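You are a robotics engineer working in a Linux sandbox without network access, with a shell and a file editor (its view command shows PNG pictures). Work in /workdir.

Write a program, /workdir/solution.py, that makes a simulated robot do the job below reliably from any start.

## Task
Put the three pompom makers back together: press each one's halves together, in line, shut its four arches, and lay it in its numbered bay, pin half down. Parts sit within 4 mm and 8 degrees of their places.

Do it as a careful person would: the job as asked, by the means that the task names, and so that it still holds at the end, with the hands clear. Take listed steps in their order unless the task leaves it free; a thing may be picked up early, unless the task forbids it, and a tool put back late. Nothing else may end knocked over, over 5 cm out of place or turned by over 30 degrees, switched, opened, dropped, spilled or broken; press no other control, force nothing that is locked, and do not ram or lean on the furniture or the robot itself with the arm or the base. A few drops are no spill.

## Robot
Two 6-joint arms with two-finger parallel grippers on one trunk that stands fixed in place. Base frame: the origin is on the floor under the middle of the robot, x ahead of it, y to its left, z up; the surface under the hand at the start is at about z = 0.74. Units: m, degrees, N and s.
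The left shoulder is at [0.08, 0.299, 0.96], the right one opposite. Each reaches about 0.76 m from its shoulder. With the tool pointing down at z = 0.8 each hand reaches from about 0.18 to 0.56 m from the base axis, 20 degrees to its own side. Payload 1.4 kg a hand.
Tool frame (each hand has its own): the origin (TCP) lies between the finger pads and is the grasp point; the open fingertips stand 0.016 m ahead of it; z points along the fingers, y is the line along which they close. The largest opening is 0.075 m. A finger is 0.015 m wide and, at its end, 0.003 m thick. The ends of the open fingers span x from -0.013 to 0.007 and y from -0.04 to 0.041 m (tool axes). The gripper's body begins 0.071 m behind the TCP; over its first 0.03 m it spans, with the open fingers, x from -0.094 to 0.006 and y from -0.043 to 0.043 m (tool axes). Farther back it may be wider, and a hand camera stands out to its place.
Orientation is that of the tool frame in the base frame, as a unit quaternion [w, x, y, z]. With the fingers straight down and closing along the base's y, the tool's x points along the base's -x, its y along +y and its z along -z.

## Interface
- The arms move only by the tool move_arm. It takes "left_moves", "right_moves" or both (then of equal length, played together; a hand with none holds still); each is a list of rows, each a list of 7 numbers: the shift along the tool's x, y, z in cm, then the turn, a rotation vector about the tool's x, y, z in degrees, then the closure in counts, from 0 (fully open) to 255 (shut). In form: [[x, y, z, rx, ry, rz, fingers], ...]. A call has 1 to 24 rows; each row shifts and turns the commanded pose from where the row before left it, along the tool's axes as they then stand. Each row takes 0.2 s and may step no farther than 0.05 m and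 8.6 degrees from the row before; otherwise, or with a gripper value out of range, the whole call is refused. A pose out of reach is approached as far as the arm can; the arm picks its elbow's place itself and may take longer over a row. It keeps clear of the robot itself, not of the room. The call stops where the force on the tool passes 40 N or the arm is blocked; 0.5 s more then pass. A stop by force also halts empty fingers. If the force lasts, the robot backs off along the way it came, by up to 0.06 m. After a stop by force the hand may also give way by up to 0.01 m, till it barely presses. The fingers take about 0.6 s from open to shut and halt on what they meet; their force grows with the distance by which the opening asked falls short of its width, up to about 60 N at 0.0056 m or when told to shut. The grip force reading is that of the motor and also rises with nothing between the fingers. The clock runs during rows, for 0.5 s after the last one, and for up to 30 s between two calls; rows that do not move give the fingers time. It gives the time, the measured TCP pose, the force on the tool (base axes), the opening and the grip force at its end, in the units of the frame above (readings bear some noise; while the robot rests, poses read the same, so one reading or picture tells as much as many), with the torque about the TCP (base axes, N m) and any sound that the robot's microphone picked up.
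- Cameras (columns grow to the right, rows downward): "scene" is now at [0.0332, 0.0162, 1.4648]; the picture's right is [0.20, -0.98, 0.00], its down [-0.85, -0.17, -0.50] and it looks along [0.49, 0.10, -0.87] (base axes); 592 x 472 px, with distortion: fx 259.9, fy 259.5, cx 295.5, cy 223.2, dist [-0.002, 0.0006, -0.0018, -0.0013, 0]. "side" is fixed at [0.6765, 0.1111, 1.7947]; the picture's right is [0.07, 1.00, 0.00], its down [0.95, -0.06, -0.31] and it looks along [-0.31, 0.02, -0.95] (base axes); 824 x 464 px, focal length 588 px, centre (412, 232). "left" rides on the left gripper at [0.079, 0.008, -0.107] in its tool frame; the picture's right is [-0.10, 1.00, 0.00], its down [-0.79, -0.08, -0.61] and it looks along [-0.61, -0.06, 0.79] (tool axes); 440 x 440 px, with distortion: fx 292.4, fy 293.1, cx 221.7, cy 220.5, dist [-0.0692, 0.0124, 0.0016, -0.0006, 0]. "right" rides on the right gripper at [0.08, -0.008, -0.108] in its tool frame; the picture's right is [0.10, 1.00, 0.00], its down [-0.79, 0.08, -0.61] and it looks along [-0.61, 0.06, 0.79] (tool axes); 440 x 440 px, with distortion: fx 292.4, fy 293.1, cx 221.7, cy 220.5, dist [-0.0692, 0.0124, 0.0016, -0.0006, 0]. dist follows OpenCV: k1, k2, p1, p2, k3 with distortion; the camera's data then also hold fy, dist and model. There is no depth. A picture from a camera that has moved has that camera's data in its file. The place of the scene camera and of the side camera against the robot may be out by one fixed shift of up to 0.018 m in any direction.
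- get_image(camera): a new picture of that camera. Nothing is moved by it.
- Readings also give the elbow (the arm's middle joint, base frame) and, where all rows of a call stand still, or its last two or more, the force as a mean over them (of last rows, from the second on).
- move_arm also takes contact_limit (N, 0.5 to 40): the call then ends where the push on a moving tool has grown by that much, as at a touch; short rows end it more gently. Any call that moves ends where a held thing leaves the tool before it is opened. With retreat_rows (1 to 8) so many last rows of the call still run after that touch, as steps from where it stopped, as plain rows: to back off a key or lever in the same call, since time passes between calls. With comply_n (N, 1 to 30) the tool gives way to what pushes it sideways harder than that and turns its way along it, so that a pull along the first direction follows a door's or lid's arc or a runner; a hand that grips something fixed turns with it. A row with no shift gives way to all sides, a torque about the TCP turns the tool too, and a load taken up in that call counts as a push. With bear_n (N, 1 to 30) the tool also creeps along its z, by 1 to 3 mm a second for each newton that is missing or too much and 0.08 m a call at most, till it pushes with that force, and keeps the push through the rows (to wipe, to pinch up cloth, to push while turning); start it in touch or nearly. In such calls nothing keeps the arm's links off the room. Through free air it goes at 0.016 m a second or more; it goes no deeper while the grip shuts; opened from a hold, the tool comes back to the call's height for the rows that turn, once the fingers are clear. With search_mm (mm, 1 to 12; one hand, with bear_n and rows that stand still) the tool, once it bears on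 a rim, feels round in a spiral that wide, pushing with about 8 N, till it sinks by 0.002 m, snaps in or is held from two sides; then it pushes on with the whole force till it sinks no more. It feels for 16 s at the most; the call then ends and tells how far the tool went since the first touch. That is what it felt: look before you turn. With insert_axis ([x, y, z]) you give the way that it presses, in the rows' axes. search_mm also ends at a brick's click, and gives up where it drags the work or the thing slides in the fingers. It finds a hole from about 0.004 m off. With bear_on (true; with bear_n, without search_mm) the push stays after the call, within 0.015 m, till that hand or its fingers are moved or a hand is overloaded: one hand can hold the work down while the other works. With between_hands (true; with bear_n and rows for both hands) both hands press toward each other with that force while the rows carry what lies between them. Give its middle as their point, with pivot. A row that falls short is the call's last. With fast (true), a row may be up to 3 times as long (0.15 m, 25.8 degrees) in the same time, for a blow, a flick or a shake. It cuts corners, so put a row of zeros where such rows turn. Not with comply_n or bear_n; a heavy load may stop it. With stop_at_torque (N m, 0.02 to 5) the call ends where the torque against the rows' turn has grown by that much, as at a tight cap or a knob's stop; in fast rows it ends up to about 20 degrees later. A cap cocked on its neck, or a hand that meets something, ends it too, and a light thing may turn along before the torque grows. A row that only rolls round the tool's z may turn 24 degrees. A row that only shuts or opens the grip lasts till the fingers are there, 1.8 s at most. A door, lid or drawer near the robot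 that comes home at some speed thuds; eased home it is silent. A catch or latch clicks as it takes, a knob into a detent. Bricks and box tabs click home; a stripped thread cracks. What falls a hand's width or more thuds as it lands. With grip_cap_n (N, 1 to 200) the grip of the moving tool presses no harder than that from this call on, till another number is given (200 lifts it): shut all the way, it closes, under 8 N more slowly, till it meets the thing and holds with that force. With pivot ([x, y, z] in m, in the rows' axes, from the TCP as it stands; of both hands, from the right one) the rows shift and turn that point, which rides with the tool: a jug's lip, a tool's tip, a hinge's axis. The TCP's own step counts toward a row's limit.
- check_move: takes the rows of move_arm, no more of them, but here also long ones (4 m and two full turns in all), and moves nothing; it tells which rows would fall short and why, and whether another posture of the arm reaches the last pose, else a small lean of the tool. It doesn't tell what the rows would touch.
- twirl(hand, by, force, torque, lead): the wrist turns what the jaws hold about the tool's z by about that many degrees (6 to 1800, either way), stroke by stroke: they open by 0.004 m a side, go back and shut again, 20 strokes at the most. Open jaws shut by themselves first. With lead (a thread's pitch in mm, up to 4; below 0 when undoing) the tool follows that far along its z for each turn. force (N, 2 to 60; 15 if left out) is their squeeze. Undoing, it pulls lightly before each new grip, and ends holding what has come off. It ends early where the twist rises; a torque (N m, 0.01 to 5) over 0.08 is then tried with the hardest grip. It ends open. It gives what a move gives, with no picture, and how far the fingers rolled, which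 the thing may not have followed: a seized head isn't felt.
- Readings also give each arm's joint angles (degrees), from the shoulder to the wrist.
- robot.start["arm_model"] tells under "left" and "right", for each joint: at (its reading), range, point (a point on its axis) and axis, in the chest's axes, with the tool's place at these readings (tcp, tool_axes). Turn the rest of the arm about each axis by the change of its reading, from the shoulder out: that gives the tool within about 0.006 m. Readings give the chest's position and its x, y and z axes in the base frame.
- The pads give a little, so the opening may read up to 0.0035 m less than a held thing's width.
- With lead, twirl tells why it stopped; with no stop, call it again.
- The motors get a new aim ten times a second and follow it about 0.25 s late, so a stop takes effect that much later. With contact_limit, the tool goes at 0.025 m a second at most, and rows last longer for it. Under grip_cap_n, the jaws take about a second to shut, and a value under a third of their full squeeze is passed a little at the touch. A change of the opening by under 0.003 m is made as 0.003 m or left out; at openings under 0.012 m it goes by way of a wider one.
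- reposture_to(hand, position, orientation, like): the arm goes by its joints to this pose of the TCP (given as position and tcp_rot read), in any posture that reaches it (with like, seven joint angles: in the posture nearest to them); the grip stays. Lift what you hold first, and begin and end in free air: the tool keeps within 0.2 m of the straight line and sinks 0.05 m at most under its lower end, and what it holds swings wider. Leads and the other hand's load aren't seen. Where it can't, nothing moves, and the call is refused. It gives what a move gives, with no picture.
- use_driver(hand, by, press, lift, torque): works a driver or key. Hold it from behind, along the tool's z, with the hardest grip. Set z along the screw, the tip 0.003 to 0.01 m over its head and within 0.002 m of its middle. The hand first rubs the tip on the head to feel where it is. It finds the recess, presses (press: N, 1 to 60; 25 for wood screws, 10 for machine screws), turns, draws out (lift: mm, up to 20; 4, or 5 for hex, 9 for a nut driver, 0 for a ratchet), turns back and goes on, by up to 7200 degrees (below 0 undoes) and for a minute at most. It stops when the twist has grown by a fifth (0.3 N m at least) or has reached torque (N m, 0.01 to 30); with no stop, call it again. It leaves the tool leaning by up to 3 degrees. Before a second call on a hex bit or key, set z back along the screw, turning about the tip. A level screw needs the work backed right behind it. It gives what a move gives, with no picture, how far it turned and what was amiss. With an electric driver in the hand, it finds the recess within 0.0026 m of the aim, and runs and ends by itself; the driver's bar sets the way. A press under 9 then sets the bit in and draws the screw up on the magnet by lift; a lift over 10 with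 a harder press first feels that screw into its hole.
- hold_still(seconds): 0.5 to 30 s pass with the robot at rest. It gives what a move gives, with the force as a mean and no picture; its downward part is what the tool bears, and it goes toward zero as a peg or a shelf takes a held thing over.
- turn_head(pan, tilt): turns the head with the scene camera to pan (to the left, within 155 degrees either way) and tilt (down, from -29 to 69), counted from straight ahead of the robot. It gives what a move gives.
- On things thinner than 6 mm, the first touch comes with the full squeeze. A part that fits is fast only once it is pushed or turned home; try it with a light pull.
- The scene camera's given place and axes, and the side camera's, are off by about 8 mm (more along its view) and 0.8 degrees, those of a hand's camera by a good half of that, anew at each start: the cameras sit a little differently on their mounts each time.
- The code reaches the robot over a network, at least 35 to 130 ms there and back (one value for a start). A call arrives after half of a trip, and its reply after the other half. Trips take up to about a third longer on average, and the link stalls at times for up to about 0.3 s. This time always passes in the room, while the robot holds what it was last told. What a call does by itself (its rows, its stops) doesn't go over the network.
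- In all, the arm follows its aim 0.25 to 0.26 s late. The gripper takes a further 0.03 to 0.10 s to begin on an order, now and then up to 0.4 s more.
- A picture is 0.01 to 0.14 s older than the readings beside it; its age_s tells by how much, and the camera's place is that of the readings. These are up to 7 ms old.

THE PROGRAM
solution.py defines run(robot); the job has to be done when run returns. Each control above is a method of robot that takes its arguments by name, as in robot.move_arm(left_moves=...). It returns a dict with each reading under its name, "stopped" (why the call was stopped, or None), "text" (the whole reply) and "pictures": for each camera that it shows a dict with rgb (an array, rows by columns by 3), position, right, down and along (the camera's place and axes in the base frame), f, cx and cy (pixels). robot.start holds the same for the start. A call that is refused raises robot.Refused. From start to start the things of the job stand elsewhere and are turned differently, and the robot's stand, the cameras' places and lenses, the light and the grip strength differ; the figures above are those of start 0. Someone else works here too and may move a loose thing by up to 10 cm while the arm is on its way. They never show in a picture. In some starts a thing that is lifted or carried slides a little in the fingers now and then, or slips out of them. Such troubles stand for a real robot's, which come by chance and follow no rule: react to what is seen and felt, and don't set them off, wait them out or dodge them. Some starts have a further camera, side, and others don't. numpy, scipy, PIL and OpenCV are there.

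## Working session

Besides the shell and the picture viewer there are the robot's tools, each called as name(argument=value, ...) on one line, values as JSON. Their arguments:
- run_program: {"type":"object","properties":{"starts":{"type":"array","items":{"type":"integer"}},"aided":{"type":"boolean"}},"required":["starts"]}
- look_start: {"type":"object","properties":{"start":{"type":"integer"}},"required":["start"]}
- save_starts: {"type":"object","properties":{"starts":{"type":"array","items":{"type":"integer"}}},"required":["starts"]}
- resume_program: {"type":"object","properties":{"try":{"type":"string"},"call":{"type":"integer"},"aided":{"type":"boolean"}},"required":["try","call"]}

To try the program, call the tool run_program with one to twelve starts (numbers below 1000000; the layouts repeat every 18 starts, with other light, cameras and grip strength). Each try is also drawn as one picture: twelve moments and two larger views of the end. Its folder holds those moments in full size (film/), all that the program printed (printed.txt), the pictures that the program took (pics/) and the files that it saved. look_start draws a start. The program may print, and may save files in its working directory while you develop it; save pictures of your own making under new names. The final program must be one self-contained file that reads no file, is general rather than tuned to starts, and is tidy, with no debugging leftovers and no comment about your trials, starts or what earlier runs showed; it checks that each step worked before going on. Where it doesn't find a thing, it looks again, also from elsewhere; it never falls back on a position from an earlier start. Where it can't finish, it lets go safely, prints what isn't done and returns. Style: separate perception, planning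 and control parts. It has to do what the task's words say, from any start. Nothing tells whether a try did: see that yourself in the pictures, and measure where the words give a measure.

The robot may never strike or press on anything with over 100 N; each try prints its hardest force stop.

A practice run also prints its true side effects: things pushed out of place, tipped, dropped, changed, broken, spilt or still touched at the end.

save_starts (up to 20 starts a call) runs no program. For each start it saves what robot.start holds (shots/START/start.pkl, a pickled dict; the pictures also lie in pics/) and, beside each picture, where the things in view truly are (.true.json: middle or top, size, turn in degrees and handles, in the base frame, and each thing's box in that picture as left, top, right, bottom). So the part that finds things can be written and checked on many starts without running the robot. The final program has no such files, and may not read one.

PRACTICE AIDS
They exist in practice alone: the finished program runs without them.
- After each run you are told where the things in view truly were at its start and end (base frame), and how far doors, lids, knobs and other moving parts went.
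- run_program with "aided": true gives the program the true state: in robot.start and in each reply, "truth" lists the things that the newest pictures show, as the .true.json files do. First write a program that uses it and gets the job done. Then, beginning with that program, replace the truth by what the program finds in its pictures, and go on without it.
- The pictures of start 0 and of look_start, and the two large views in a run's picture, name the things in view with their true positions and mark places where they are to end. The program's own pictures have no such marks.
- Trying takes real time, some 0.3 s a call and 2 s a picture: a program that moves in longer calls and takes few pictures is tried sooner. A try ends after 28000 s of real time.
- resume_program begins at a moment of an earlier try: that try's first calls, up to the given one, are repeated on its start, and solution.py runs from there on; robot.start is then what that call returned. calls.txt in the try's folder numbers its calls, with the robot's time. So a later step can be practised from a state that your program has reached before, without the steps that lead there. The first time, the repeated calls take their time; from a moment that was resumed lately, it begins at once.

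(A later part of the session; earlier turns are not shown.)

run_program(starts=[1012,1013,1014,1015,1016,1017])

```text
start 1012: the program ran to its end; ended at 926 s after 497 calls; force stops 0; side effects: none; picture: runs/044_start1012/film.png
truly, at the start (base frame, m): pin half middle [0.334, 0.143, 0.762], turned -43.0 degrees; pin half middle [0.415, 0.343, 0.762], turned 136.0 degrees; pin half middle [0.351, 0.241, 0.762], turned 126.0 degrees; socket half middle [0.39, -0.426, 0.757], turned 7.0 degrees; socket half middle [0.333, -0.047, 0.757], turned 69.0 degrees; socket half middle [0.427, -0.31, 0.757], turned -158.0 degrees; white second lower arch middle [0.294, 0.18, 0.76], turned to 168.0 degrees (shut 0.0, open 180.0); white second upper arch middle [0.336, -0.434, 0.754], turned to 171.0 degrees (shut 0.0, open 180.0); blue second lower arch middle [0.398, 0.182, 0.761], turned to 170.0 degrees (shut 0.0, open 180.0); blue first lower arch middle [0.305, 0.301, 0.761], turned to 168.0 degrees (shut 0.0, open 180.0); white first lower arch middle [0.376, 0.107, 0.76], turned to 172.0 degrees (shut 0.0, open 180.0); blue first upper arch middle [0.358, -0.342, 0.754], turned to 170.0 degrees (shut 0.0, open 180.0); teal second lower arch middle [0.463, 0.298, 0.76], turned to 169.0 degrees (shut 0.0, open 180.0); white first upper arch middle [0.445, -0.421, 0.754], turned to 166.0 degrees (shut 0.0, open 180.0); teal first lower arch middle [0.367, 0.387, 0.76], turned to 170.0 degrees (shut 0.0, open 180.0); teal first upper arch middle [0.356, 0.014, 0.754], turned to 168.0 degrees (shut 0.0, open 180.0)
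truly, at the end (base frame, m): pin half middle [0.54, -0.009, 0.77], turned 0.0 degrees; pin half middle [0.54, -0.071, 0.77], turned 179.0 degrees; pin half middle [0.539, -0.147, 0.77], turned -1.0 degrees; socket half middle [0.54, -0.009, 0.782], turned 1.0 degrees; socket half middle [0.54, -0.071, 0.782], turned 0.0 degrees; socket half middle [0.539, -0.147, 0.782], turned 179.0 degrees
truly, parts that move: white second lower arch turns from 0 (shut) to 180 (open) degrees: 168 at the start, -0 to 168 on the way, 0 at the end; white second upper arch turns from 0 (shut) to 180 (open) degrees: 171 at the start, 0 to 171 on the way, 0 at the end; blue second lower arch turns from 0 (shut) to 180 (open) degrees: 170 at the start, -0 to 170 on the way, 0 at the end; blue first lower arch turns from 0 (shut) to 180 (open) degrees: 168 at the start, -0 to 168 on the way, 0 at the end; white first lower arch turns from 0 (shut) to 180 (open) degrees: 172 at the start, -0 to 172 on the way, 0 at the end; blue first upper arch turns from 0 (shut) to 180 (open) degrees: 170 at the start, -0 to 170 on the way, -0 at the end; teal second lower arch turns from 0 (shut) to 180 (open) degrees: 169 at the start, -0 to 169 on the way, 0 at the end; white first upper arch turns from 0 (shut) to 180 (open) degrees: 166 at the start, -0 to 166 on the way, 0 at the end
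The 38 mm maker lies shut in its bay.
The 48 mm maker lies shut in its bay.
The 58 mm maker lies shut in its bay.

start 1013: the program ran to its end; ended at 1129 s after 596 calls; force stops 0; side effects: none; picture: runs/044_start1013/film.png
truly, at the start (base frame, m): pin half middle [0.283, 0.133, 0.762], turned 125.0 degrees; pin half middle [0.38, 0.453, 0.762], turned 154.0 degrees; pin half middle [0.416, 0.329, 0.762], turned -16.0 degrees; socket half middle [0.444, -0.372, 0.757], turned 157.0 degrees; socket half middle [0.405, -0.15, 0.757], turned -10.0 degrees; socket half middle [0.34, -0.259, 0.757], turned 177.0 degrees; white first upper arch middle [0.394, -0.35, 0.754], turned to 166.0 degrees (shut 0.0, open 180.0); white first lower arch middle [0.25, 0.177, 0.76], turned to 172.0 degrees (shut 0.0, open 180.0); blue second lower arch middle [0.342, 0.347, 0.761], turned to 170.0 degrees (shut 0.0, open 180.0); blue first upper arch middle [0.264, -0.258, 0.754], turned to 170.0 degrees (shut 0.0, open 180.0); white second lower arch middle [0.315, 0.088, 0.76], turned to 168.0 degrees (shut 0.0, open 180.0); blue second upper arch middle [0.416, -0.261, 0.754], turned to 169.0 degrees (shut 0.0, open 180.0); blue first lower arch middle [0.489, 0.31, 0.761], turned to 168.0 degrees (shut 0.0, open 180.0); white second upper arch middle [0.495, -0.392, 0.754], turned to 171.0 degrees (shut 0.0, open 180.0); teal second lower arch middle [0.439, 0.426, 0.76], turned to 169.0 degrees (shut 0.0, open 180.0); work board middle [0.386, 0.02, 0.744], turned -90.0 degrees
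truly, at the end (base frame, m): pin half middle [0.489, 0.091, 0.77], turned 180.0 degrees; pin half middle [0.49, 0.028, 0.77], turned -1.0 degrees; pin half middle [0.491, -0.045, 0.77], turned 0.0 degrees; socket half middle [0.489, 0.091, 0.782], turned 180.0 degrees; socket half middle [0.49, 0.028, 0.782], turned 0.0 degrees; socket half middle [0.491, -0.045, 0.782], turned 180.0 degrees; pompom kit box middle [0.294, -0.759, 0.758], turned 3.0 degrees
truly, parts that move: white first upper arch turns from 0 (shut) to 180 (open) degrees: 166 at the start, 0 to 168.3 on the way, 0 at the end; white first lower arch turns from 0 (shut) to 180 (open) degrees: 172 at the start, -0 to 172 on the way, 0 at the end; blue second lower arch turns from 0 (shut) to 180 (open) degrees: 170 at the start, -0 to 170.1 on the way, 0 at the end; blue first upper arch turns from 0 (shut) to 180 (open) degrees: 170 at the start, -0 to 170.5 on the way, 0 at the end; white second lower arch turns from 0 (shut) to 180 (open) degrees: 168 at the start, 0 to 168 on the way, 0 at the end; blue second upper arch turns from 0 (shut) to 180 (open) degrees: 169 at the start, -0 to 169 on the way, 0 at the end; blue first lower arch turns from 0 (shut) to 180 (open) degrees: 168 at the start, -0 to 168 on the way, 0 at the end; white second upper arch turns from 0 (shut) to 180 (open) degrees: 171 at the start, -0 to 171 on the way, 0 at the end
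The 38 mm maker lies shut in its bay.
The 48 mm maker lies shut in its bay.
The 58 mm maker lies shut in its bay.

start 1014: the program ran to its end; ended at 917 s after 479 calls; force stops 0; side effects: none; picture: runs/044_start1014/film.png
truly, at the start (base frame, m): pin half middle [0.388, 0.07, 0.762], turned -18.0 degrees; pin half middle [0.361, 0.354, 0.762], turned -88.0 degrees; pin half middle [0.502, 0.24, 0.762], turned 97.0 degrees; socket half middle [0.348, -0.473, 0.757], turned -79.0 degrees; socket half middle [0.475, -0.245, 0.757], turned -14.0 degrees; socket half middle [0.505, -0.338, 0.757], turned -7.0 degrees; white second lower arch middle [0.336, 0.087, 0.76], turned to 168.0 degrees (shut 0.0, open 180.0); white first lower arch middle [0.441, 0.055, 0.76], turned to 172.0 degrees (shut 0.0, open 180.0); teal first lower arch middle [0.365, 0.289, 0.76], turned to 170.0 degrees (shut 0.0, open 180.0); blue second lower arch middle [0.514, 0.165, 0.761], turned to 170.0 degrees (shut 0.0, open 180.0); teal second upper arch middle [0.411, -0.231, 0.754], turned to 170.0 degrees (shut 0.0, open 180.0); work board middle [0.436, -0.08, 0.744], turned -90.0 degrees; maker holder middle [0.53, -0.083, 0.759], turned -90.0 degrees; blue first lower arch middle [0.491, 0.315, 0.761], turned to 168.0 degrees (shut 0.0, open 180.0); blue second upper arch middle [0.429, -0.332, 0.754], turned to 169.0 degrees (shut 0.0, open 180.0); teal first upper arch middle [0.539, -0.26, 0.754], turned to 168.0 degrees (shut 0.0, open 180.0)
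truly, at the end (base frame, m): pin half middle [0.539, -0.008, 0.77], turned -1.0 degrees; pin half middle [0.541, -0.072, 0.77], turned -1.0 degrees; socket half middle [0.539, -0.008, 0.782], turned 0.0 degrees; socket half middle [0.541, -0.072, 0.782], turned 0.0 degrees; socket half middle [0.541, -0.147, 0.782], turned 0.0 degrees
truly, parts that move: white second lower arch turns from 0 (shut) to 180 (open) degrees: 168 at the start, -0 to 168 on the way, 0 at the end; white first lower arch turns from 0 (shut) to 180 (open) degrees: 172 at the start, -0 to 172 on the way, 0 at the end; teal first lower arch turns from 0 (shut) to 180 (open) degrees: 170 at the start, -0 to 170 on the way, 0 at the end; blue second lower arch turns from 0 (shut) to 180 (open) degrees: 170 at the start, -0 to 170 on the way, 0 at the end; teal second upper arch turns from 0 (shut) to 180 (open) degrees: 170 at the start, -0 to 172.1 on the way, 0 at the end; blue first lower arch turns from 0 (shut) to 180 (open) degrees: 168 at the start, -0 to 168 on the way, 0 at the end; blue second upper arch turns from 0 (shut) to 180 (open) degrees: 169 at the start, 0 to 169.6 on the way, 0 at the end; teal first upper arch turns from 0 (shut) to 180 (open) degrees: 168 at the start, -0 to 168 on the way, 0 at the end
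The 38 mm maker lies shut in its bay.
The 48 mm maker lies shut in its bay.
The 58 mm maker lies shut in its bay.

start 1015: the program ran to its end; ended at 922 s after 481 calls; force stops 0; side effects: none; picture: runs/044_start1015/film.png
truly, at the start (base frame, m): pin half middle [0.373, 0.158, 0.762], turned -124.0 degrees; pin half middle [0.326, 0.312, 0.762], turned 102.0 degrees; pin half middle [0.499, 0.294, 0.762], turned -106.0 degrees; socket half middle [0.435, -0.478, 0.757], turned -99.0 degrees; socket half middle [0.363, -0.261, 0.757], turned 29.0 degrees; socket half middle [0.421, -0.338, 0.757], turned 4.0 degrees; teal second lower arch middle [0.341, 0.248, 0.76], turned to 169.0 degrees (shut 0.0, open 180.0); white second lower arch middle [0.404, 0.204, 0.76], turned to 168.0 degrees (shut 0.0, open 180.0); white first lower arch middle [0.344, 0.111, 0.76], turned to 172.0 degrees (shut 0.0, open 180.0); blue second upper arch middle [0.346, -0.346, 0.754], turned to 169.0 degrees (shut 0.0, open 180.0); blue first lower arch middle [0.48, 0.221, 0.761], turned to 168.0 degrees (shut 0.0, open 180.0); teal second upper arch middle [0.307, -0.295, 0.754], turned to 170.0 degrees (shut 0.0, open 180.0); white second upper arch middle [0.442, -0.423, 0.754], turned to 171.0 degrees (shut 0.0, open 180.0); white first upper arch middle [0.426, -0.532, 0.754], turned to 166.0 degrees (shut 0.0, open 180.0); teal first lower arch middle [0.31, 0.375, 0.76], turned to 170.0 degrees (shut 0.0, open 180.0); blue second lower arch middle [0.517, 0.368, 0.761], turned to 170.0 degrees (shut 0.0, open 180.0)
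truly, at the end (base frame, m): pin half middle [0.54, -0.007, 0.77], turned 179.0 degrees; pin half middle [0.539, -0.073, 0.77], turned 179.0 degrees; pin half middle [0.538, -0.147, 0.77], turned 0.0 degrees; socket half middle [0.54, -0.007, 0.782], turned -180.0 degrees; socket half middle [0.539, -0.073, 0.782], turned 180.0 degrees; socket half middle [0.538, -0.147, 0.782], turned 0.0 degrees; pompom kit box middle [0.344, -0.859, 0.758], turned 3.0 degrees
truly, parts that move: teal second lower arch turns from 0 (shut) to 180 (open) degrees: 169 at the start, -0 to 169 on the way, 0 at the end; white second lower arch turns from 0 (shut) to 180 (open) degrees: 168 at the start, -0 to 168 on the way, 0 at the end; white first lower arch turns from 0 (shut) to 180 (open) degrees: 172 at the start, -0 to 172 on the way, 0 at the end; blue second upper arch turns from 0 (shut) to 180 (open) degrees: 169 at the start, -0 to 169.9 on the way, 0 at the end; blue first lower arch turns from 0 (shut) to 180 (open) degrees: 168 at the start, -0 to 168 on the way, 0 at the end; teal second upper arch turns from 0 (shut) to 180 (open) degrees: 170 at the start, -0 to 170 on the way, 0 at the end; white second upper arch turns from 0 (shut) to 180 (open) degrees: 171 at the start, -0 to 171 on the way, 0 at the end; white first upper arch turns from 0 (shut) to 180 (open) degrees: 166 at the start, -0 to 166 on the way, 0 at the end
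The 38 mm maker lies shut in its bay.
The 48 mm maker lies shut in its bay.
The 58 mm maker lies shut in its bay.

start 1016: the program ran to its end; ended at 945 s after 520 calls; force stops 0; side effects: none; picture: runs/044_start1016/film.png
truly, at the start (base frame, m): pin half middle [0.581, 0.292, 0.762], turned -13.0 degrees; pin half middle [0.599, 0.182, 0.762], turned 168.0 degrees; pin half middle [0.517, 0.076, 0.762], turned -166.0 degrees; socket half middle [0.522, -0.569, 0.757], turned -60.0 degrees; socket half middle [0.482, -0.224, 0.757], turned 107.0 degrees; socket half middle [0.565, -0.469, 0.757], turned -28.0 degrees; blue first lower arch middle [0.444, 0.056, 0.761], turned to 168.0 degrees (shut 0.0, open 180.0); teal first lower arch middle [0.535, 0.194, 0.76], turned to 170.0 degrees (shut 0.0, open 180.0); blue second upper arch middle [0.497, -0.435, 0.754], turned to 169.0 degrees (shut 0.0, open 180.0); white second upper arch middle [0.493, -0.522, 0.754], turned to 171.0 degrees (shut 0.0, open 180.0); white second lower arch middle [0.527, 0.305, 0.76], turned to 168.0 degrees (shut 0.0, open 180.0); blue second lower arch middle [0.59, 0.097, 0.761], turned to 170.0 degrees (shut 0.0, open 180.0); teal second upper arch middle [0.503, -0.286, 0.754], turned to 170.0 degrees (shut 0.0, open 180.0); teal first upper arch middle [0.463, -0.161, 0.754], turned to 168.0 degrees (shut 0.0, open 180.0); white first upper arch middle [0.549, -0.617, 0.754], turned to 166.0 degrees (shut 0.0, open 180.0); teal second lower arch middle [0.663, 0.17, 0.76], turned to 169.0 degrees (shut 0.0, open 180.0)
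truly, at the end (base frame, m): pin half middle [0.641, -0.058, 0.77], turned 180.0 degrees; pin half middle [0.641, -0.121, 0.77], turned 179.0 degrees; pin half middle [0.638, -0.196, 0.77], turned 179.0 degrees; socket half middle [0.641, -0.058, 0.782], turned -180.0 degrees; socket half middle [0.641, -0.121, 0.782], turned 180.0 degrees; socket half middle [0.638, -0.196, 0.782], turned 0.0 degrees
truly, parts that move: blue first lower arch turns from 0 (shut) to 180 (open) degrees: 168 at the start, -0 to 168 on the way, -0 at the end; teal first lower arch turns from 0 (shut) to 180 (open) degrees: 170 at the start, -0 to 170 on the way, 0 at the end; blue second upper arch turns from 0 (shut) to 180 (open) degrees: 169 at the start, -0 to 169 on the way, 0 at the end; white second upper arch turns from 0 (shut) to 180 (open) degrees: 171 at the start, 0 to 171 on the way, 0 at the end; white second lower arch turns from 0 (shut) to 180 (open) degrees: 168 at the start, -0 to 168 on the way, 0 at the end; blue second lower arch turns from 0 (shut) to 180 (open) degrees: 170 at the start, -0 to 170 on the way, -0 at the end; teal second upper arch turns from 0 (shut) to 180 (open) degrees: 170 at the start, -0 to 170 on the way, 0 at the end; teal first upper arch turns from 0 (shut) to 180 (open) degrees: 168 at the start, 0 to 168 on the way, 0 at the end
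The 38 mm maker lies shut in its bay.
The 48 mm maker lies shut in its bay.
The 58 mm maker lies shut in its bay.

start 1017: the program ran to its end; ended at 943 s after 491 calls; force stops 0; side effects: none; picture: runs/044_start1017/film.png
truly, at the start (base frame, m): pin half middle [0.336, 0.115, 0.762], turned -137.0 degrees; pin half middle [0.344, 0.395, 0.762], turned 42.0 degrees; pin half middle [0.481, 0.203, 0.762], turned 116.0 degrees; socket half middle [0.435, -0.412, 0.757], turned 41.0 degrees; socket half middle [0.412, -0.005, 0.757], turned 103.0 degrees; socket half middle [0.441, -0.301, 0.757], turned 24.0 degrees; white first lower arch middle [0.297, 0.076, 0.76], turned to 172.0 degrees (shut 0.0, open 180.0); white second lower arch middle [0.376, 0.153, 0.76], turned to 168.0 degrees (shut 0.0, open 180.0); teal first upper arch middle [0.397, 0.059, 0.754], turned to 168.0 degrees (shut 0.0, open 180.0); white second upper arch middle [0.394, -0.449, 0.754], turned to 171.0 degrees (shut 0.0, open 180.0); blue second upper arch middle [0.373, -0.334, 0.754], turned to 169.0 degrees (shut 0.0, open 180.0); blue first lower arch middle [0.446, 0.271, 0.761], turned to 168.0 degrees (shut 0.0, open 180.0); teal second lower arch middle [0.296, 0.35, 0.76], turned to 169.0 degrees (shut 0.0, open 180.0); blue second lower arch middle [0.517, 0.137, 0.761], turned to 170.0 degrees (shut 0.0, open 180.0); white first upper arch middle [0.478, -0.377, 0.754], turned to 166.0 degrees (shut 0.0, open 180.0); work board middle [0.436, -0.03, 0.744], turned -90.0 degrees
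truly, at the end (base frame, m): pin half middle [0.539, 0.041, 0.77], turned 1.0 degrees; pin half middle [0.537, -0.022, 0.77], turned 180.0 degrees; pin half middle [0.539, -0.096, 0.77], turned 180.0 degrees; socket half middle [0.539, 0.041, 0.782], turned -179.0 degrees; socket half middle [0.537, -0.022, 0.782], turned -180.0 degrees; socket half middle [0.539, -0.096, 0.782], turned 180.0 degrees; pompom kit box middle [0.344, -0.809, 0.758], turned 3.0 degrees
truly, parts that move: white first lower arch turns from 0 (shut) to 180 (open) degrees: 172 at the start, -0 to 172 on the way, 0 at the end; white second lower arch turns from 0 (shut) to 180 (open) degrees: 168 at the start, -0 to 168 on the way, 0 at the end; teal first upper arch turns from 0 (shut) to 180 (open) degrees: 168 at the start, 0 to 168 on the way, 0 at the end; white second upper arch turns from 0 (shut) to 180 (open) degrees: 171 at the start, -0 to 171 on the way, 0 at the end; blue second upper arch turns from 0 (shut) to 180 (open) degrees: 169 at the start, -0 to 169.1 on the way, 0 at the end; blue first lower arch turns from 0 (shut) to 180 (open) degrees: 168 at the start, -0 to 168 on the way, 0 at the end; teal second lower arch turns from 0 (shut) to 180 (open) degrees: 169 at the start, -0 to 169 on the way, 0 at the end; blue second lower arch turns from 0 (shut) to 180 (open) degrees: 170 at the start, -0 to 170 on the way, 0 at the end
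The 38 mm maker lies shut in its bay.
The 48 mm maker lies shut in its bay.
The 58 mm maker lies shut in its bay.
```

View /workdir/runs/044_start1014/film.png

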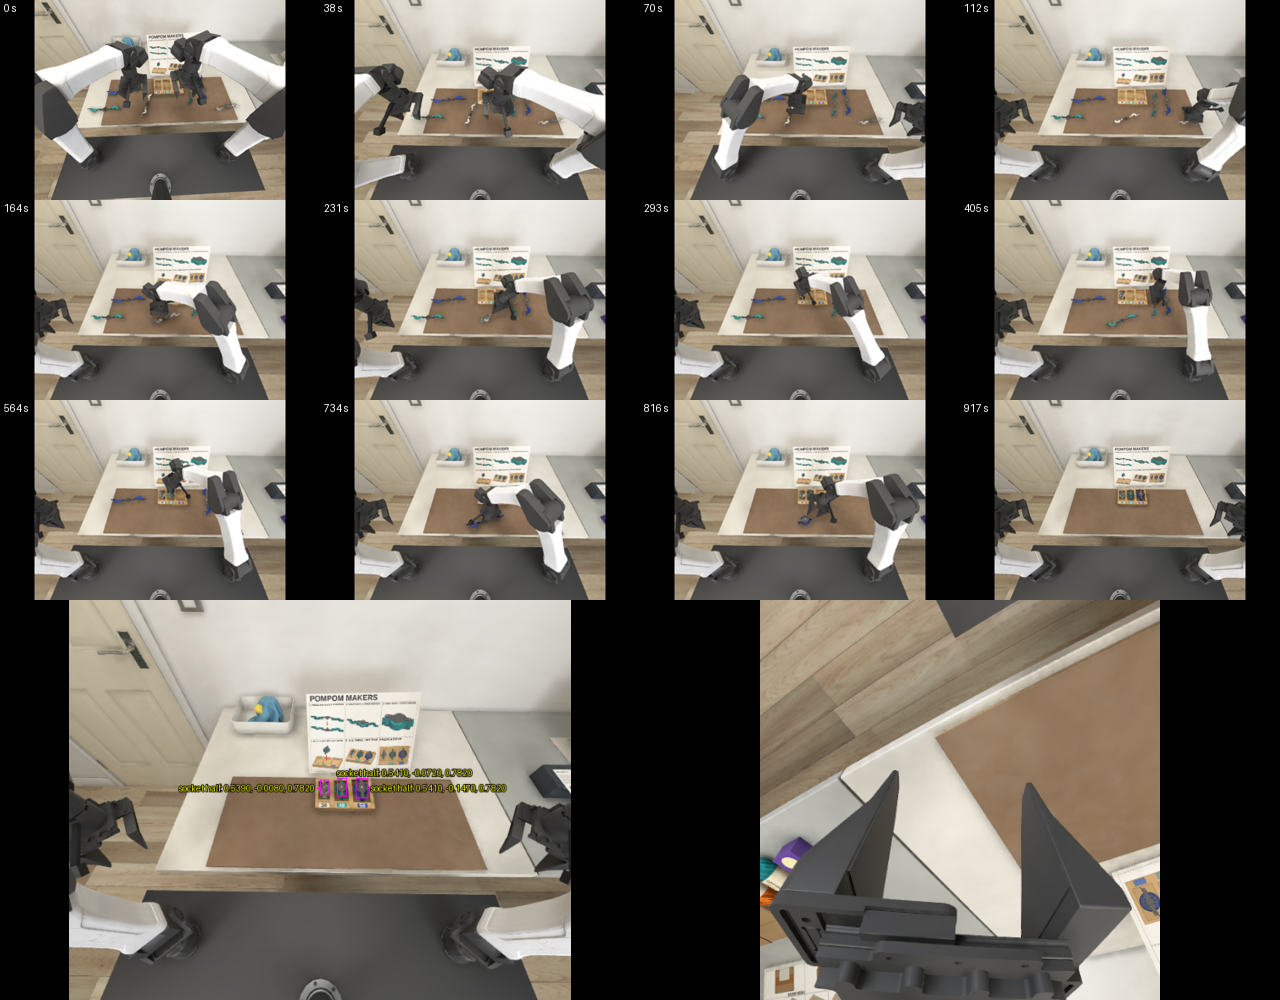

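run_program(starts=[1018,1019,1020,1021,1022,1023])

```text
start 1018: the program ran to its end; ended at 928 s after 498 calls; force stops 0; side effects: none; picture: runs/045_start1018/film.png
truly, at the start (base frame, m): pin half middle [0.429, 0.128, 0.762], turned -1.0 degrees; pin half middle [0.43, 0.361, 0.762], turned 11.0 degrees; pin half middle [0.489, 0.221, 0.762], turned 136.0 degrees; socket half middle [0.354, -0.38, 0.757], turned 165.0 degrees; socket half middle [0.324, -0.039, 0.757], turned 57.0 degrees; socket half middle [0.421, -0.288, 0.757], turned 4.0 degrees; teal second upper arch middle [0.29, -0.095, 0.754], turned to 170.0 degrees (shut 0.0, open 180.0); teal first upper arch middle [0.359, 0.016, 0.754], turned to 168.0 degrees (shut 0.0, open 180.0); work board middle [0.436, -0.03, 0.744], turned -90.0 degrees; blue second upper arch middle [0.346, -0.296, 0.754], turned to 169.0 degrees (shut 0.0, open 180.0); maker holder middle [0.53, -0.033, 0.759], turned -90.0 degrees; white second lower arch middle [0.374, 0.129, 0.76], turned to 168.0 degrees (shut 0.0, open 180.0); teal second lower arch middle [0.366, 0.347, 0.76], turned to 169.0 degrees (shut 0.0, open 180.0); blue first upper arch middle [0.496, -0.28, 0.754], turned to 170.0 degrees (shut 0.0, open 180.0); white first upper arch middle [0.301, -0.365, 0.754], turned to 166.0 degrees (shut 0.0, open 180.0); white first lower arch middle [0.484, 0.129, 0.76], turned to 172.0 degrees (shut 0.0, open 180.0)
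truly, at the end (base frame, m): pin half middle [0.541, 0.041, 0.77], turned 0.0 degrees; pin half middle [0.539, -0.022, 0.77], turned -1.0 degrees; pin half middle [0.54, -0.097, 0.77], turned -180.0 degrees; socket half middle [0.541, 0.041, 0.782], turned -180.0 degrees; socket half middle [0.539, -0.022, 0.782], turned 0.0 degrees; socket half middle [0.54, -0.097, 0.782], turned 0.0 degrees; pompom kit box middle [0.344, -0.809, 0.758], turned 3.0 degrees
truly, parts that move: teal second upper arch turns from 0 (shut) to 180 (open) degrees: 170 at the start, -0 to 170.6 on the way, 0 at the end; teal first upper arch turns from 0 (shut) to 180 (open) degrees: 168 at the start, -0 to 168 on the way, 0 at the end; blue second upper arch turns from 0 (shut) to 180 (open) degrees: 169 at the start, 0 to 169.2 on the way, 0 at the end; white second lower arch turns from 0 (shut) to 180 (open) degrees: 168 at the start, -0 to 168 on the way, 0 at the end; teal second lower arch turns from 0 (shut) to 180 (open) degrees: 169 at the start, -0 to 169 on the way, 0 at the end; blue first upper arch turns from 0 (shut) to 180 (open) degrees: 170 at the start, -0 to 170 on the way, 0 at the end; white first upper arch turns from 0 (shut) to 180 (open) degrees: 166 at the start, -0 to 169.5 on the way, 0 at the end; white first lower arch turns from 0 (shut) to 180 (open) degrees: 172 at the start, -0 to 172 on the way, 0 at the end
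The 38 mm maker lies shut in its bay.
The 48 mm maker lies shut in its bay.
The 58 mm maker lies shut in its bay.

start 1019: the program ran to its end; ended at 969 s after 529 calls; force stops 0; side effects: none; picture: runs/045_start1019/film.png
truly, at the start (base frame, m): pin half middle [0.396, -0.05, 0.762], turned -7.0 degrees; pin half middle [0.434, 0.219, 0.762], turned -149.0 degrees; pin half middle [0.471, 0.132, 0.762], turned 6.0 degrees; socket half middle [0.486, -0.561, 0.757], turned -102.0 degrees; socket half middle [0.447, -0.244, 0.757], turned 130.0 degrees; socket half middle [0.422, -0.463, 0.757], turned -84.0 degrees; blue second lower arch middle [0.396, 0.121, 0.761], turned to 170.0 degrees (shut 0.0, open 180.0); teal first lower arch middle [0.379, 0.183, 0.76], turned to 170.0 degrees (shut 0.0, open 180.0); white second lower arch middle [0.341, -0.044, 0.76], turned to 168.0 degrees (shut 0.0, open 180.0); white first lower arch middle [0.451, -0.055, 0.76], turned to 172.0 degrees (shut 0.0, open 180.0); blue first lower arch middle [0.546, 0.142, 0.761], turned to 168.0 degrees (shut 0.0, open 180.0); blue first upper arch middle [0.433, -0.538, 0.754], turned to 170.0 degrees (shut 0.0, open 180.0); blue second upper arch middle [0.412, -0.388, 0.754], turned to 169.0 degrees (shut 0.0, open 180.0); teal second lower arch middle [0.489, 0.254, 0.76], turned to 169.0 degrees (shut 0.0, open 180.0); white second upper arch middle [0.496, -0.507, 0.754], turned to 171.0 degrees (shut 0.0, open 180.0); work board middle [0.486, -0.13, 0.744], turned -90.0 degrees
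truly, at the end (base frame, m): pin half middle [0.589, -0.059, 0.77], turned -1.0 degrees; pin half middle [0.589, -0.122, 0.77], turned -1.0 degrees; pin half middle [0.589, -0.196, 0.77], turned -1.0 degrees; socket half middle [0.589, -0.059, 0.782], turned 0.0 degrees; socket half middle [0.589, -0.122, 0.782], turned 179.0 degrees; socket half middle [0.589, -0.196, 0.782], turned 0.0 degrees
truly, parts that move: blue second lower arch turns from 0 (shut) to 180 (open) degrees: 170 at the start, -0 to 170 on the way, 0 at the end; teal first lower arch turns from 0 (shut) to 180 (open) degrees: 170 at the start, -0 to 170 on the way, 0 at the end; white second lower arch turns from 0 (shut) to 180 (open) degrees: 168 at the start, -0 to 168 on the way, 0 at the end; white first lower arch turns from 0 (shut) to 180 (open) degrees: 172 at the start, 0 to 172 on the way, 0 at the end; blue first lower arch turns from 0 (shut) to 180 (open) degrees: 168 at the start, -0 to 168 on the way, 0 at the end; blue first upper arch turns from 0 (shut) to 180 (open) degrees: 170 at the start, -0 to 170 on the way, 0 at the end; blue second upper arch turns from 0 (shut) to 180 (open) degrees: 169 at the start, 0 to 169.1 on the way, 0 at the end; teal second lower arch turns from 0 (shut) to 180 (open) degrees: 169 at the start, -0 to 169 on the way, 0 at the end
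The 38 mm maker lies shut in its bay.
The 48 mm maker lies shut in its bay.
The 58 mm maker lies shut in its bay.

start 1020: the program ran to its end; ended at 1028 s after 574 calls; force stops 0; side effects: none; picture: runs/045_start1020/film.png
truly, at the start (base frame, m): pin half middle [0.465, 0.092, 0.762], turned -120.0 degrees; pin half middle [0.559, 0.472, 0.76], turned 35.0 degrees; pin half middle [0.481, 0.273, 0.762], turned -120.0 degrees; socket half middle [0.486, -0.415, 0.757], turned 22.0 degrees; socket half middle [0.464, -0.343, 0.757], turned -179.0 degrees; socket half middle [0.611, -0.244, 0.757], turned 19.0 degrees; white second upper arch middle [0.436, -0.437, 0.754], turned to 171.0 degrees (shut 0.0, open 180.0); teal first upper arch middle [0.399, -0.345, 0.754], turned to 168.0 degrees (shut 0.0, open 180.0); teal second lower arch middle [0.506, 0.434, 0.765], turned to 169.0 degrees (shut 0.0, open 180.0); blue second lower arch middle [0.516, 0.34, 0.761], turned to 170.0 degrees (shut 0.0, open 180.0); white first upper arch middle [0.537, -0.395, 0.754], turned to 166.0 degrees (shut 0.0, open 180.0); teal second upper arch middle [0.529, -0.34, 0.754], turned to 170.0 degrees (shut 0.0, open 180.0); blue first lower arch middle [0.444, 0.207, 0.761], turned to 168.0 degrees (shut 0.0, open 180.0); blue second upper arch middle [0.54, -0.27, 0.754], turned to 169.0 degrees (shut 0.0, open 180.0); pompom kit box middle [0.444, -0.759, 0.758], turned 3.0 degrees; teal first lower arch middle [0.611, 0.511, 0.751], turned to 170.0 degrees (shut 0.0, open 180.0)
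truly, at the end (base frame, m): pin half middle [0.642, 0.09, 0.77], turned 0.0 degrees; pin half middle [0.641, 0.026, 0.77], turned 0.0 degrees; pin half middle [0.641, -0.044, 0.77], turned -1.0 degrees; socket half middle [0.642, 0.09, 0.782], turned -179.0 degrees; socket half middle [0.641, 0.026, 0.782], turned 180.0 degrees; socket half middle [0.641, -0.044, 0.782], turned -1.0 degrees; pompom kit box middle [0.444, -0.759, 0.758], turned 3.0 degrees
truly, parts that move: white second upper arch turns from 0 (shut) to 180 (open) degrees: 171 at the start, -0 to 171 on the way, 0 at the end; teal first upper arch turns from 0 (shut) to 180 (open) degrees: 168 at the start, 0 to 168 on the way, 0 at the end; teal second lower arch turns from 0 (shut) to 180 (open) degrees: 169 at the start, -0 to 169.1 on the way, 0 at the end; blue second lower arch turns from 0 (shut) to 180 (open) degrees: 170 at the start, -0 to 170 on the way, -0 at the end; white first upper arch turns from 0 (shut) to 180 (open) degrees: 166 at the start, 0 to 166.1 on the way, 0 at the end; teal second upper arch turns from 0 (shut) to 180 (open) degrees: 170 at the start, -0 to 170 on the way, 0 at the end; blue first lower arch turns from 0 (shut) to 180 (open) degrees: 168 at the start, 0 to 168 on the way, -0 at the end; blue second upper arch turns from 0 (shut) to 180 (open) degrees: 169 at the start, -0 to 169 on the way, -0 at the end
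The 38 mm maker lies shut in its bay.
The 48 mm maker lies shut in its bay.
The 58 mm maker lies shut in its bay.

start 1021: the program ran to its end; ended at 1047 s after 537 calls; force stops 0; side effects: none; picture: runs/045_start1021/film.png
truly, at the start (base frame, m): pin half middle [0.395, 0.044, 0.762], turned 74.0 degrees; pin half middle [0.462, 0.344, 0.762], turned -24.0 degrees; pin half middle [0.535, 0.219, 0.762], turned -171.0 degrees; socket half middle [0.402, -0.489, 0.757], turned -144.0 degrees; socket half middle [0.438, -0.133, 0.757], turned -73.0 degrees; socket half middle [0.516, -0.415, 0.757], turned -57.0 degrees; white first lower arch middle [0.409, 0.097, 0.76], turned to 172.0 degrees (shut 0.0, open 180.0); white first upper arch middle [0.357, -0.52, 0.754], turned to 166.0 degrees (shut 0.0, open 180.0); blue first lower arch middle [0.46, 0.206, 0.761], turned to 168.0 degrees (shut 0.0, open 180.0); white second lower arch middle [0.379, -0.009, 0.76], turned to 168.0 degrees (shut 0.0, open 180.0); white second upper arch middle [0.446, -0.455, 0.754], turned to 171.0 degrees (shut 0.0, open 180.0); blue second upper arch middle [0.472, -0.353, 0.754], turned to 169.0 degrees (shut 0.0, open 180.0); teal second lower arch middle [0.401, 0.369, 0.76], turned to 169.0 degrees (shut 0.0, open 180.0); teal second upper arch middle [0.417, -0.071, 0.754], turned to 170.0 degrees (shut 0.0, open 180.0); teal first lower arch middle [0.523, 0.32, 0.76], turned to 170.0 degrees (shut 0.0, open 180.0); blue first upper arch middle [0.56, -0.476, 0.754], turned to 170.0 degrees (shut 0.0, open 180.0)
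truly, at the end (base frame, m): pin half middle [0.592, -0.008, 0.77], turned -178.0 degrees; pin half middle [0.588, -0.072, 0.77], turned -1.0 degrees; pin half middle [0.591, -0.147, 0.77], turned 180.0 degrees; socket half middle [0.592, -0.008, 0.782], turned 2.0 degrees; socket half middle [0.588, -0.072, 0.782], turned 0.0 degrees; socket half middle [0.591, -0.147, 0.782], turned 0.0 degrees
truly, parts that move: white first lower arch turns from 0 (shut) to 180 (open) degrees: 172 at the start, -0 to 172 on the way, 0 at the end; white first upper arch turns from 0 (shut) to 180 (open) degrees: 166 at the start, -0 to 166 on the way, 0 at the end; blue first lower arch turns from 0 (shut) to 180 (open) degrees: 168 at the start, -0 to 168 on the way, 0 at the end; white second lower arch turns from 0 (shut) to 180 (open) degrees: 168 at the start, -0 to 168 on the way, 0 at the end; white second upper arch turns from 0 (shut) to 180 (open) degrees: 171 at the start, 0 to 171 on the way, 0 at the end; blue second upper arch turns from 0 (shut) to 180 (open) degrees: 169 at the start, 0 to 169 on the way, 0 at the end; teal second lower arch turns from 0 (shut) to 180 (open) degrees: 169 at the start, -0 to 169 on the way, 0 at the end; teal second upper arch turns from 0 (shut) to 180 (open) degrees: 170 at the start, -0 to 170 on the way, 0 at the end
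The 38 mm maker lies shut in its bay.
The 48 mm maker lies shut in its bay.
The 58 mm maker lies shut in its bay.

start 1022: the program ran to its end; ended at 897 s after 491 calls; force stops 0; side effects: none; picture: runs/045_start1022/film.png
truly, at the start (base frame, m): pin half middle [0.452, 0.174, 0.762], turned -129.0 degrees; pin half middle [0.581, 0.377, 0.762], turned 11.0 degrees; pin half middle [0.521, 0.282, 0.762], turned 6.0 degrees; socket half middle [0.534, -0.423, 0.757], turned 93.0 degrees; socket half middle [0.571, -0.153, 0.757], turned -172.0 degrees; socket half middle [0.582, -0.245, 0.757], turned -169.0 degrees; white first upper arch middle [0.532, -0.368, 0.759], turned to 166.0 degrees (shut 0.0, open 180.0); white second upper arch middle [0.538, -0.477, 0.749], turned to 171.0 degrees (shut 0.0, open 180.0); blue first upper arch middle [0.508, -0.263, 0.754], turned to 170.0 degrees (shut 0.0, open 180.0); blue second lower arch middle [0.446, 0.271, 0.761], turned to 170.0 degrees (shut 0.0, open 180.0); teal second lower arch middle [0.517, 0.363, 0.76], turned to 169.0 degrees (shut 0.0, open 180.0); teal first upper arch middle [0.506, -0.163, 0.754], turned to 168.0 degrees (shut 0.0, open 180.0); white second lower arch middle [0.487, 0.217, 0.76], turned to 168.0 degrees (shut 0.0, open 180.0); pompom kit box middle [0.444, -0.759, 0.758], turned 3.0 degrees; white first lower arch middle [0.418, 0.131, 0.76], turned to 172.0 degrees (shut 0.0, open 180.0)
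truly, at the end (base frame, m): pin half middle [0.637, 0.093, 0.77], turned -1.0 degrees; pin half middle [0.639, 0.027, 0.77], turned -1.0 degrees; pin half middle [0.641, -0.047, 0.77], turned -1.0 degrees; socket half middle [0.637, 0.093, 0.782], turned -179.0 degrees; socket half middle [0.639, 0.027, 0.782], turned 179.0 degrees; socket half middle [0.641, -0.047, 0.782], turned 179.0 degrees; pompom kit box middle [0.444, -0.759, 0.758], turned 3.0 degrees
truly, parts that move: white first upper arch turns from 0 (shut) to 180 (open) degrees: 166 at the start, -0 to 166 on the way, 0 at the end; white second upper arch turns from 0 (shut) to 180 (open) degrees: 171 at the start, -0 to 171 on the way, 0 at the end; blue first upper arch turns from 0 (shut) to 180 (open) degrees: 170 at the start, -0 to 170.1 on the way, -0 at the end; blue second lower arch turns from 0 (shut) to 180 (open) degrees: 170 at the start, -0 to 170 on the way, -0 at the end; teal second lower arch turns from 0 (shut) to 180 (open) degrees: 169 at the start, -0 to 169 on the way, 0 at the end; teal first upper arch turns from 0 (shut) to 180 (open) degrees: 168 at the start, -0 to 168.1 on the way, -0 at the end; white second lower arch turns from 0 (shut) to 180 (open) degrees: 168 at the start, -0 to 168 on the way, 0 at the end; white first lower arch turns from 0 (shut) to 180 (open) degrees: 172 at the start, -0 to 172 on the way, 0 at the end
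The 38 mm maker lies shut in its bay.
The 48 mm maker lies shut in its bay.
The 58 mm maker lies shut in its bay.

start 1023: the program ran to its end; ended at 936 s after 507 calls; force stops 0; side effects: none; picture: runs/045_start1023/film.png
truly, at the start (base frame, m): pin half middle [0.484, 0.021, 0.762], turned 95.0 degrees; pin half middle [0.557, 0.393, 0.762], turned 154.0 degrees; pin half middle [0.504, 0.277, 0.762], turned -161.0 degrees; socket half middle [0.54, -0.458, 0.757], turned 162.0 degrees; socket half middle [0.49, -0.221, 0.757], turned 16.0 degrees; socket half middle [0.521, -0.288, 0.757], turned 4.0 degrees; white first upper arch middle [0.488, -0.44, 0.754], turned to 166.0 degrees (shut 0.0, open 180.0); blue second upper arch middle [0.446, -0.296, 0.754], turned to 169.0 degrees (shut 0.0, open 180.0); teal first lower arch middle [0.497, 0.42, 0.76], turned to 170.0 degrees (shut 0.0, open 180.0); teal second upper arch middle [0.428, -0.241, 0.754], turned to 170.0 degrees (shut 0.0, open 180.0); blue first lower arch middle [0.433, 0.251, 0.761], turned to 168.0 degrees (shut 0.0, open 180.0); white second upper arch middle [0.593, -0.473, 0.754], turned to 171.0 degrees (shut 0.0, open 180.0); blue second lower arch middle [0.575, 0.304, 0.761], turned to 170.0 degrees (shut 0.0, open 180.0); teal second lower arch middle [0.616, 0.366, 0.76], turned to 169.0 degrees (shut 0.0, open 180.0); blue first upper arch middle [0.596, -0.279, 0.754], turned to 170.0 degrees (shut 0.0, open 180.0); teal first upper arch middle [0.553, -0.202, 0.754], turned to 168.0 degrees (shut 0.0, open 180.0)
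truly, at the end (base frame, m): pin half middle [0.64, 0.044, 0.77], turned -180.0 degrees; pin half middle [0.641, -0.017, 0.77], turned 178.0 degrees; pin half middle [0.64, -0.093, 0.77], turned 179.0 degrees; socket half middle [0.64, 0.044, 0.782], turned -179.0 degrees; socket half middle [0.641, -0.017, 0.782], turned -1.0 degrees; socket half middle [0.64, -0.093, 0.782], turned -1.0 degrees; pompom kit box middle [0.444, -0.809, 0.758], turned 3.0 degrees
truly, parts that move: white first upper arch turns from 0 (shut) to 180 (open) degrees: 166 at the start, 0 to 166 on the way, 0 at the end; blue second upper arch turns from 0 (shut) to 180 (open) degrees: 169 at the start, -0 to 169 on the way, 0 at the end; teal first lower arch turns from 0 (shut) to 180 (open) degrees: 170 at the start, -0 to 170 on the way, 0 at the end; teal second upper arch turns from 0 (shut) to 180 (open) degrees: 170 at the start, 0 to 170 on the way, 0 at the end; blue first lower arch turns from 0 (shut) to 180 (open) degrees: 168 at the start, -0 to 168 on the way, 0 at the end; white second upper arch turns from 0 (shut) to 180 (open) degrees: 171 at the start, -0 to 171 on the way, 0 at the end; blue second lower arch turns from 0 (shut) to 180 (open) degrees: 170 at the start, -0 to 170.2 on the way, 0 at the end; teal second lower arch turns from 0 (shut) to 180 (open) degrees: 169 at the start, -0 to 169 on the way, 0 at the end
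The 38 mm maker lies shut in its bay.
The 48 mm maker lies shut in its bay.
The 58 mm maker lies shut in its bay.
```

```bash
cd /workdir; ls runs/045_start1023 runs/045_start1023/film; python - <<'E'
import cv2,numpy as np
ims=[]
for r in ('045_start1023','045_start1020','045_start1022'):
    im=cv2.imread(f'/workdir/runs/{r}/film.png'); print(im.shape)
    c=im[720:860,230:470]; ims.append(cv2.resize(c,None,fx=2.6,fy=2.6,interpolation=cv2.INTER_CUBIC))
cv2.imwrite('/workdir/tmp/v.jpg',np.hstack(ims),[1,92])
E
```

```text
runs/045_start1023:
calls.txt
film
film.png
pics
printed.txt
solution.py

runs/045_start1023/film:
00_0s.png
01_32s.png
02_77s.png
03_102s.png
04_150s.png
05_217s.png
06_310s.png
07_438s.png
08_613s.png
09_720s.png
10_843s.png
11_936s.png
(1000, 1280, 3)
(1000, 1280, 3)
(1000, 1280, 3)
```

View /workdir/tmp/v.jpg

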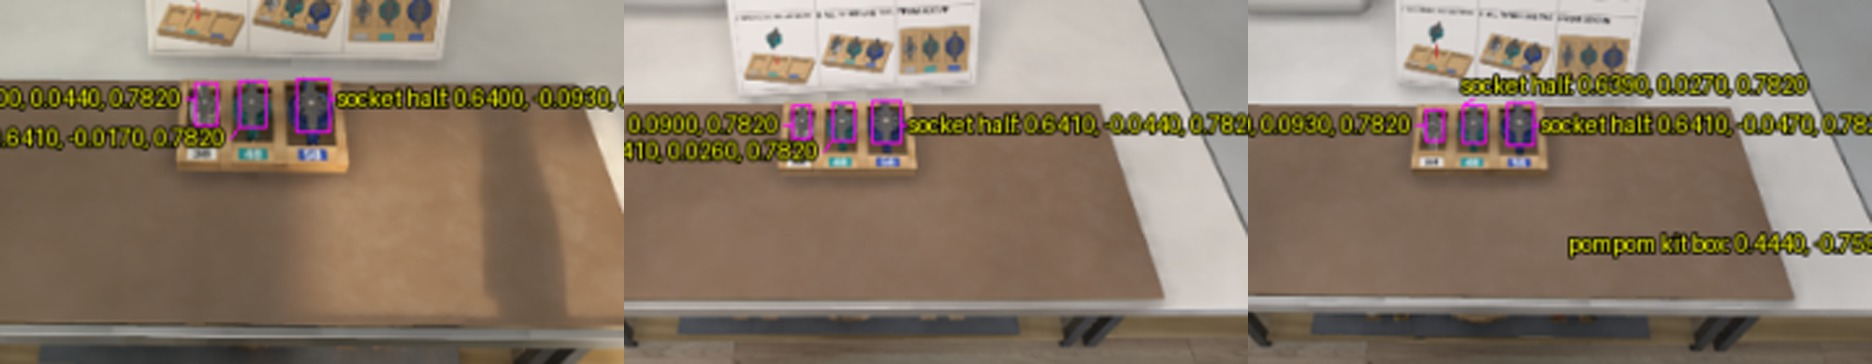

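```bash
cd /workdir; cmp solution.py tmp/sol_044.py && echo same; wc -l solution.py; ls; ls runs 2>/dev/null | tail -20; cat dev/wrapper.py | head -150
```

```text
same
2301 solution.py
dev
pics
runs
shots
solution.py
src
start0
tmp
tools_view.py
041_start174
042_start108
042_start167
042_start174
043_start1008
043_start1010
043_start142
043_start144
044_start1012
044_start1013
044_start1014
044_start1015
044_start1016
044_start1017
045_start1018
045_start1019
045_start1020
045_start1021
045_start1022
045_start1023
import sys; sys.path.insert(0,'/workdir/dev')
from full import run
```

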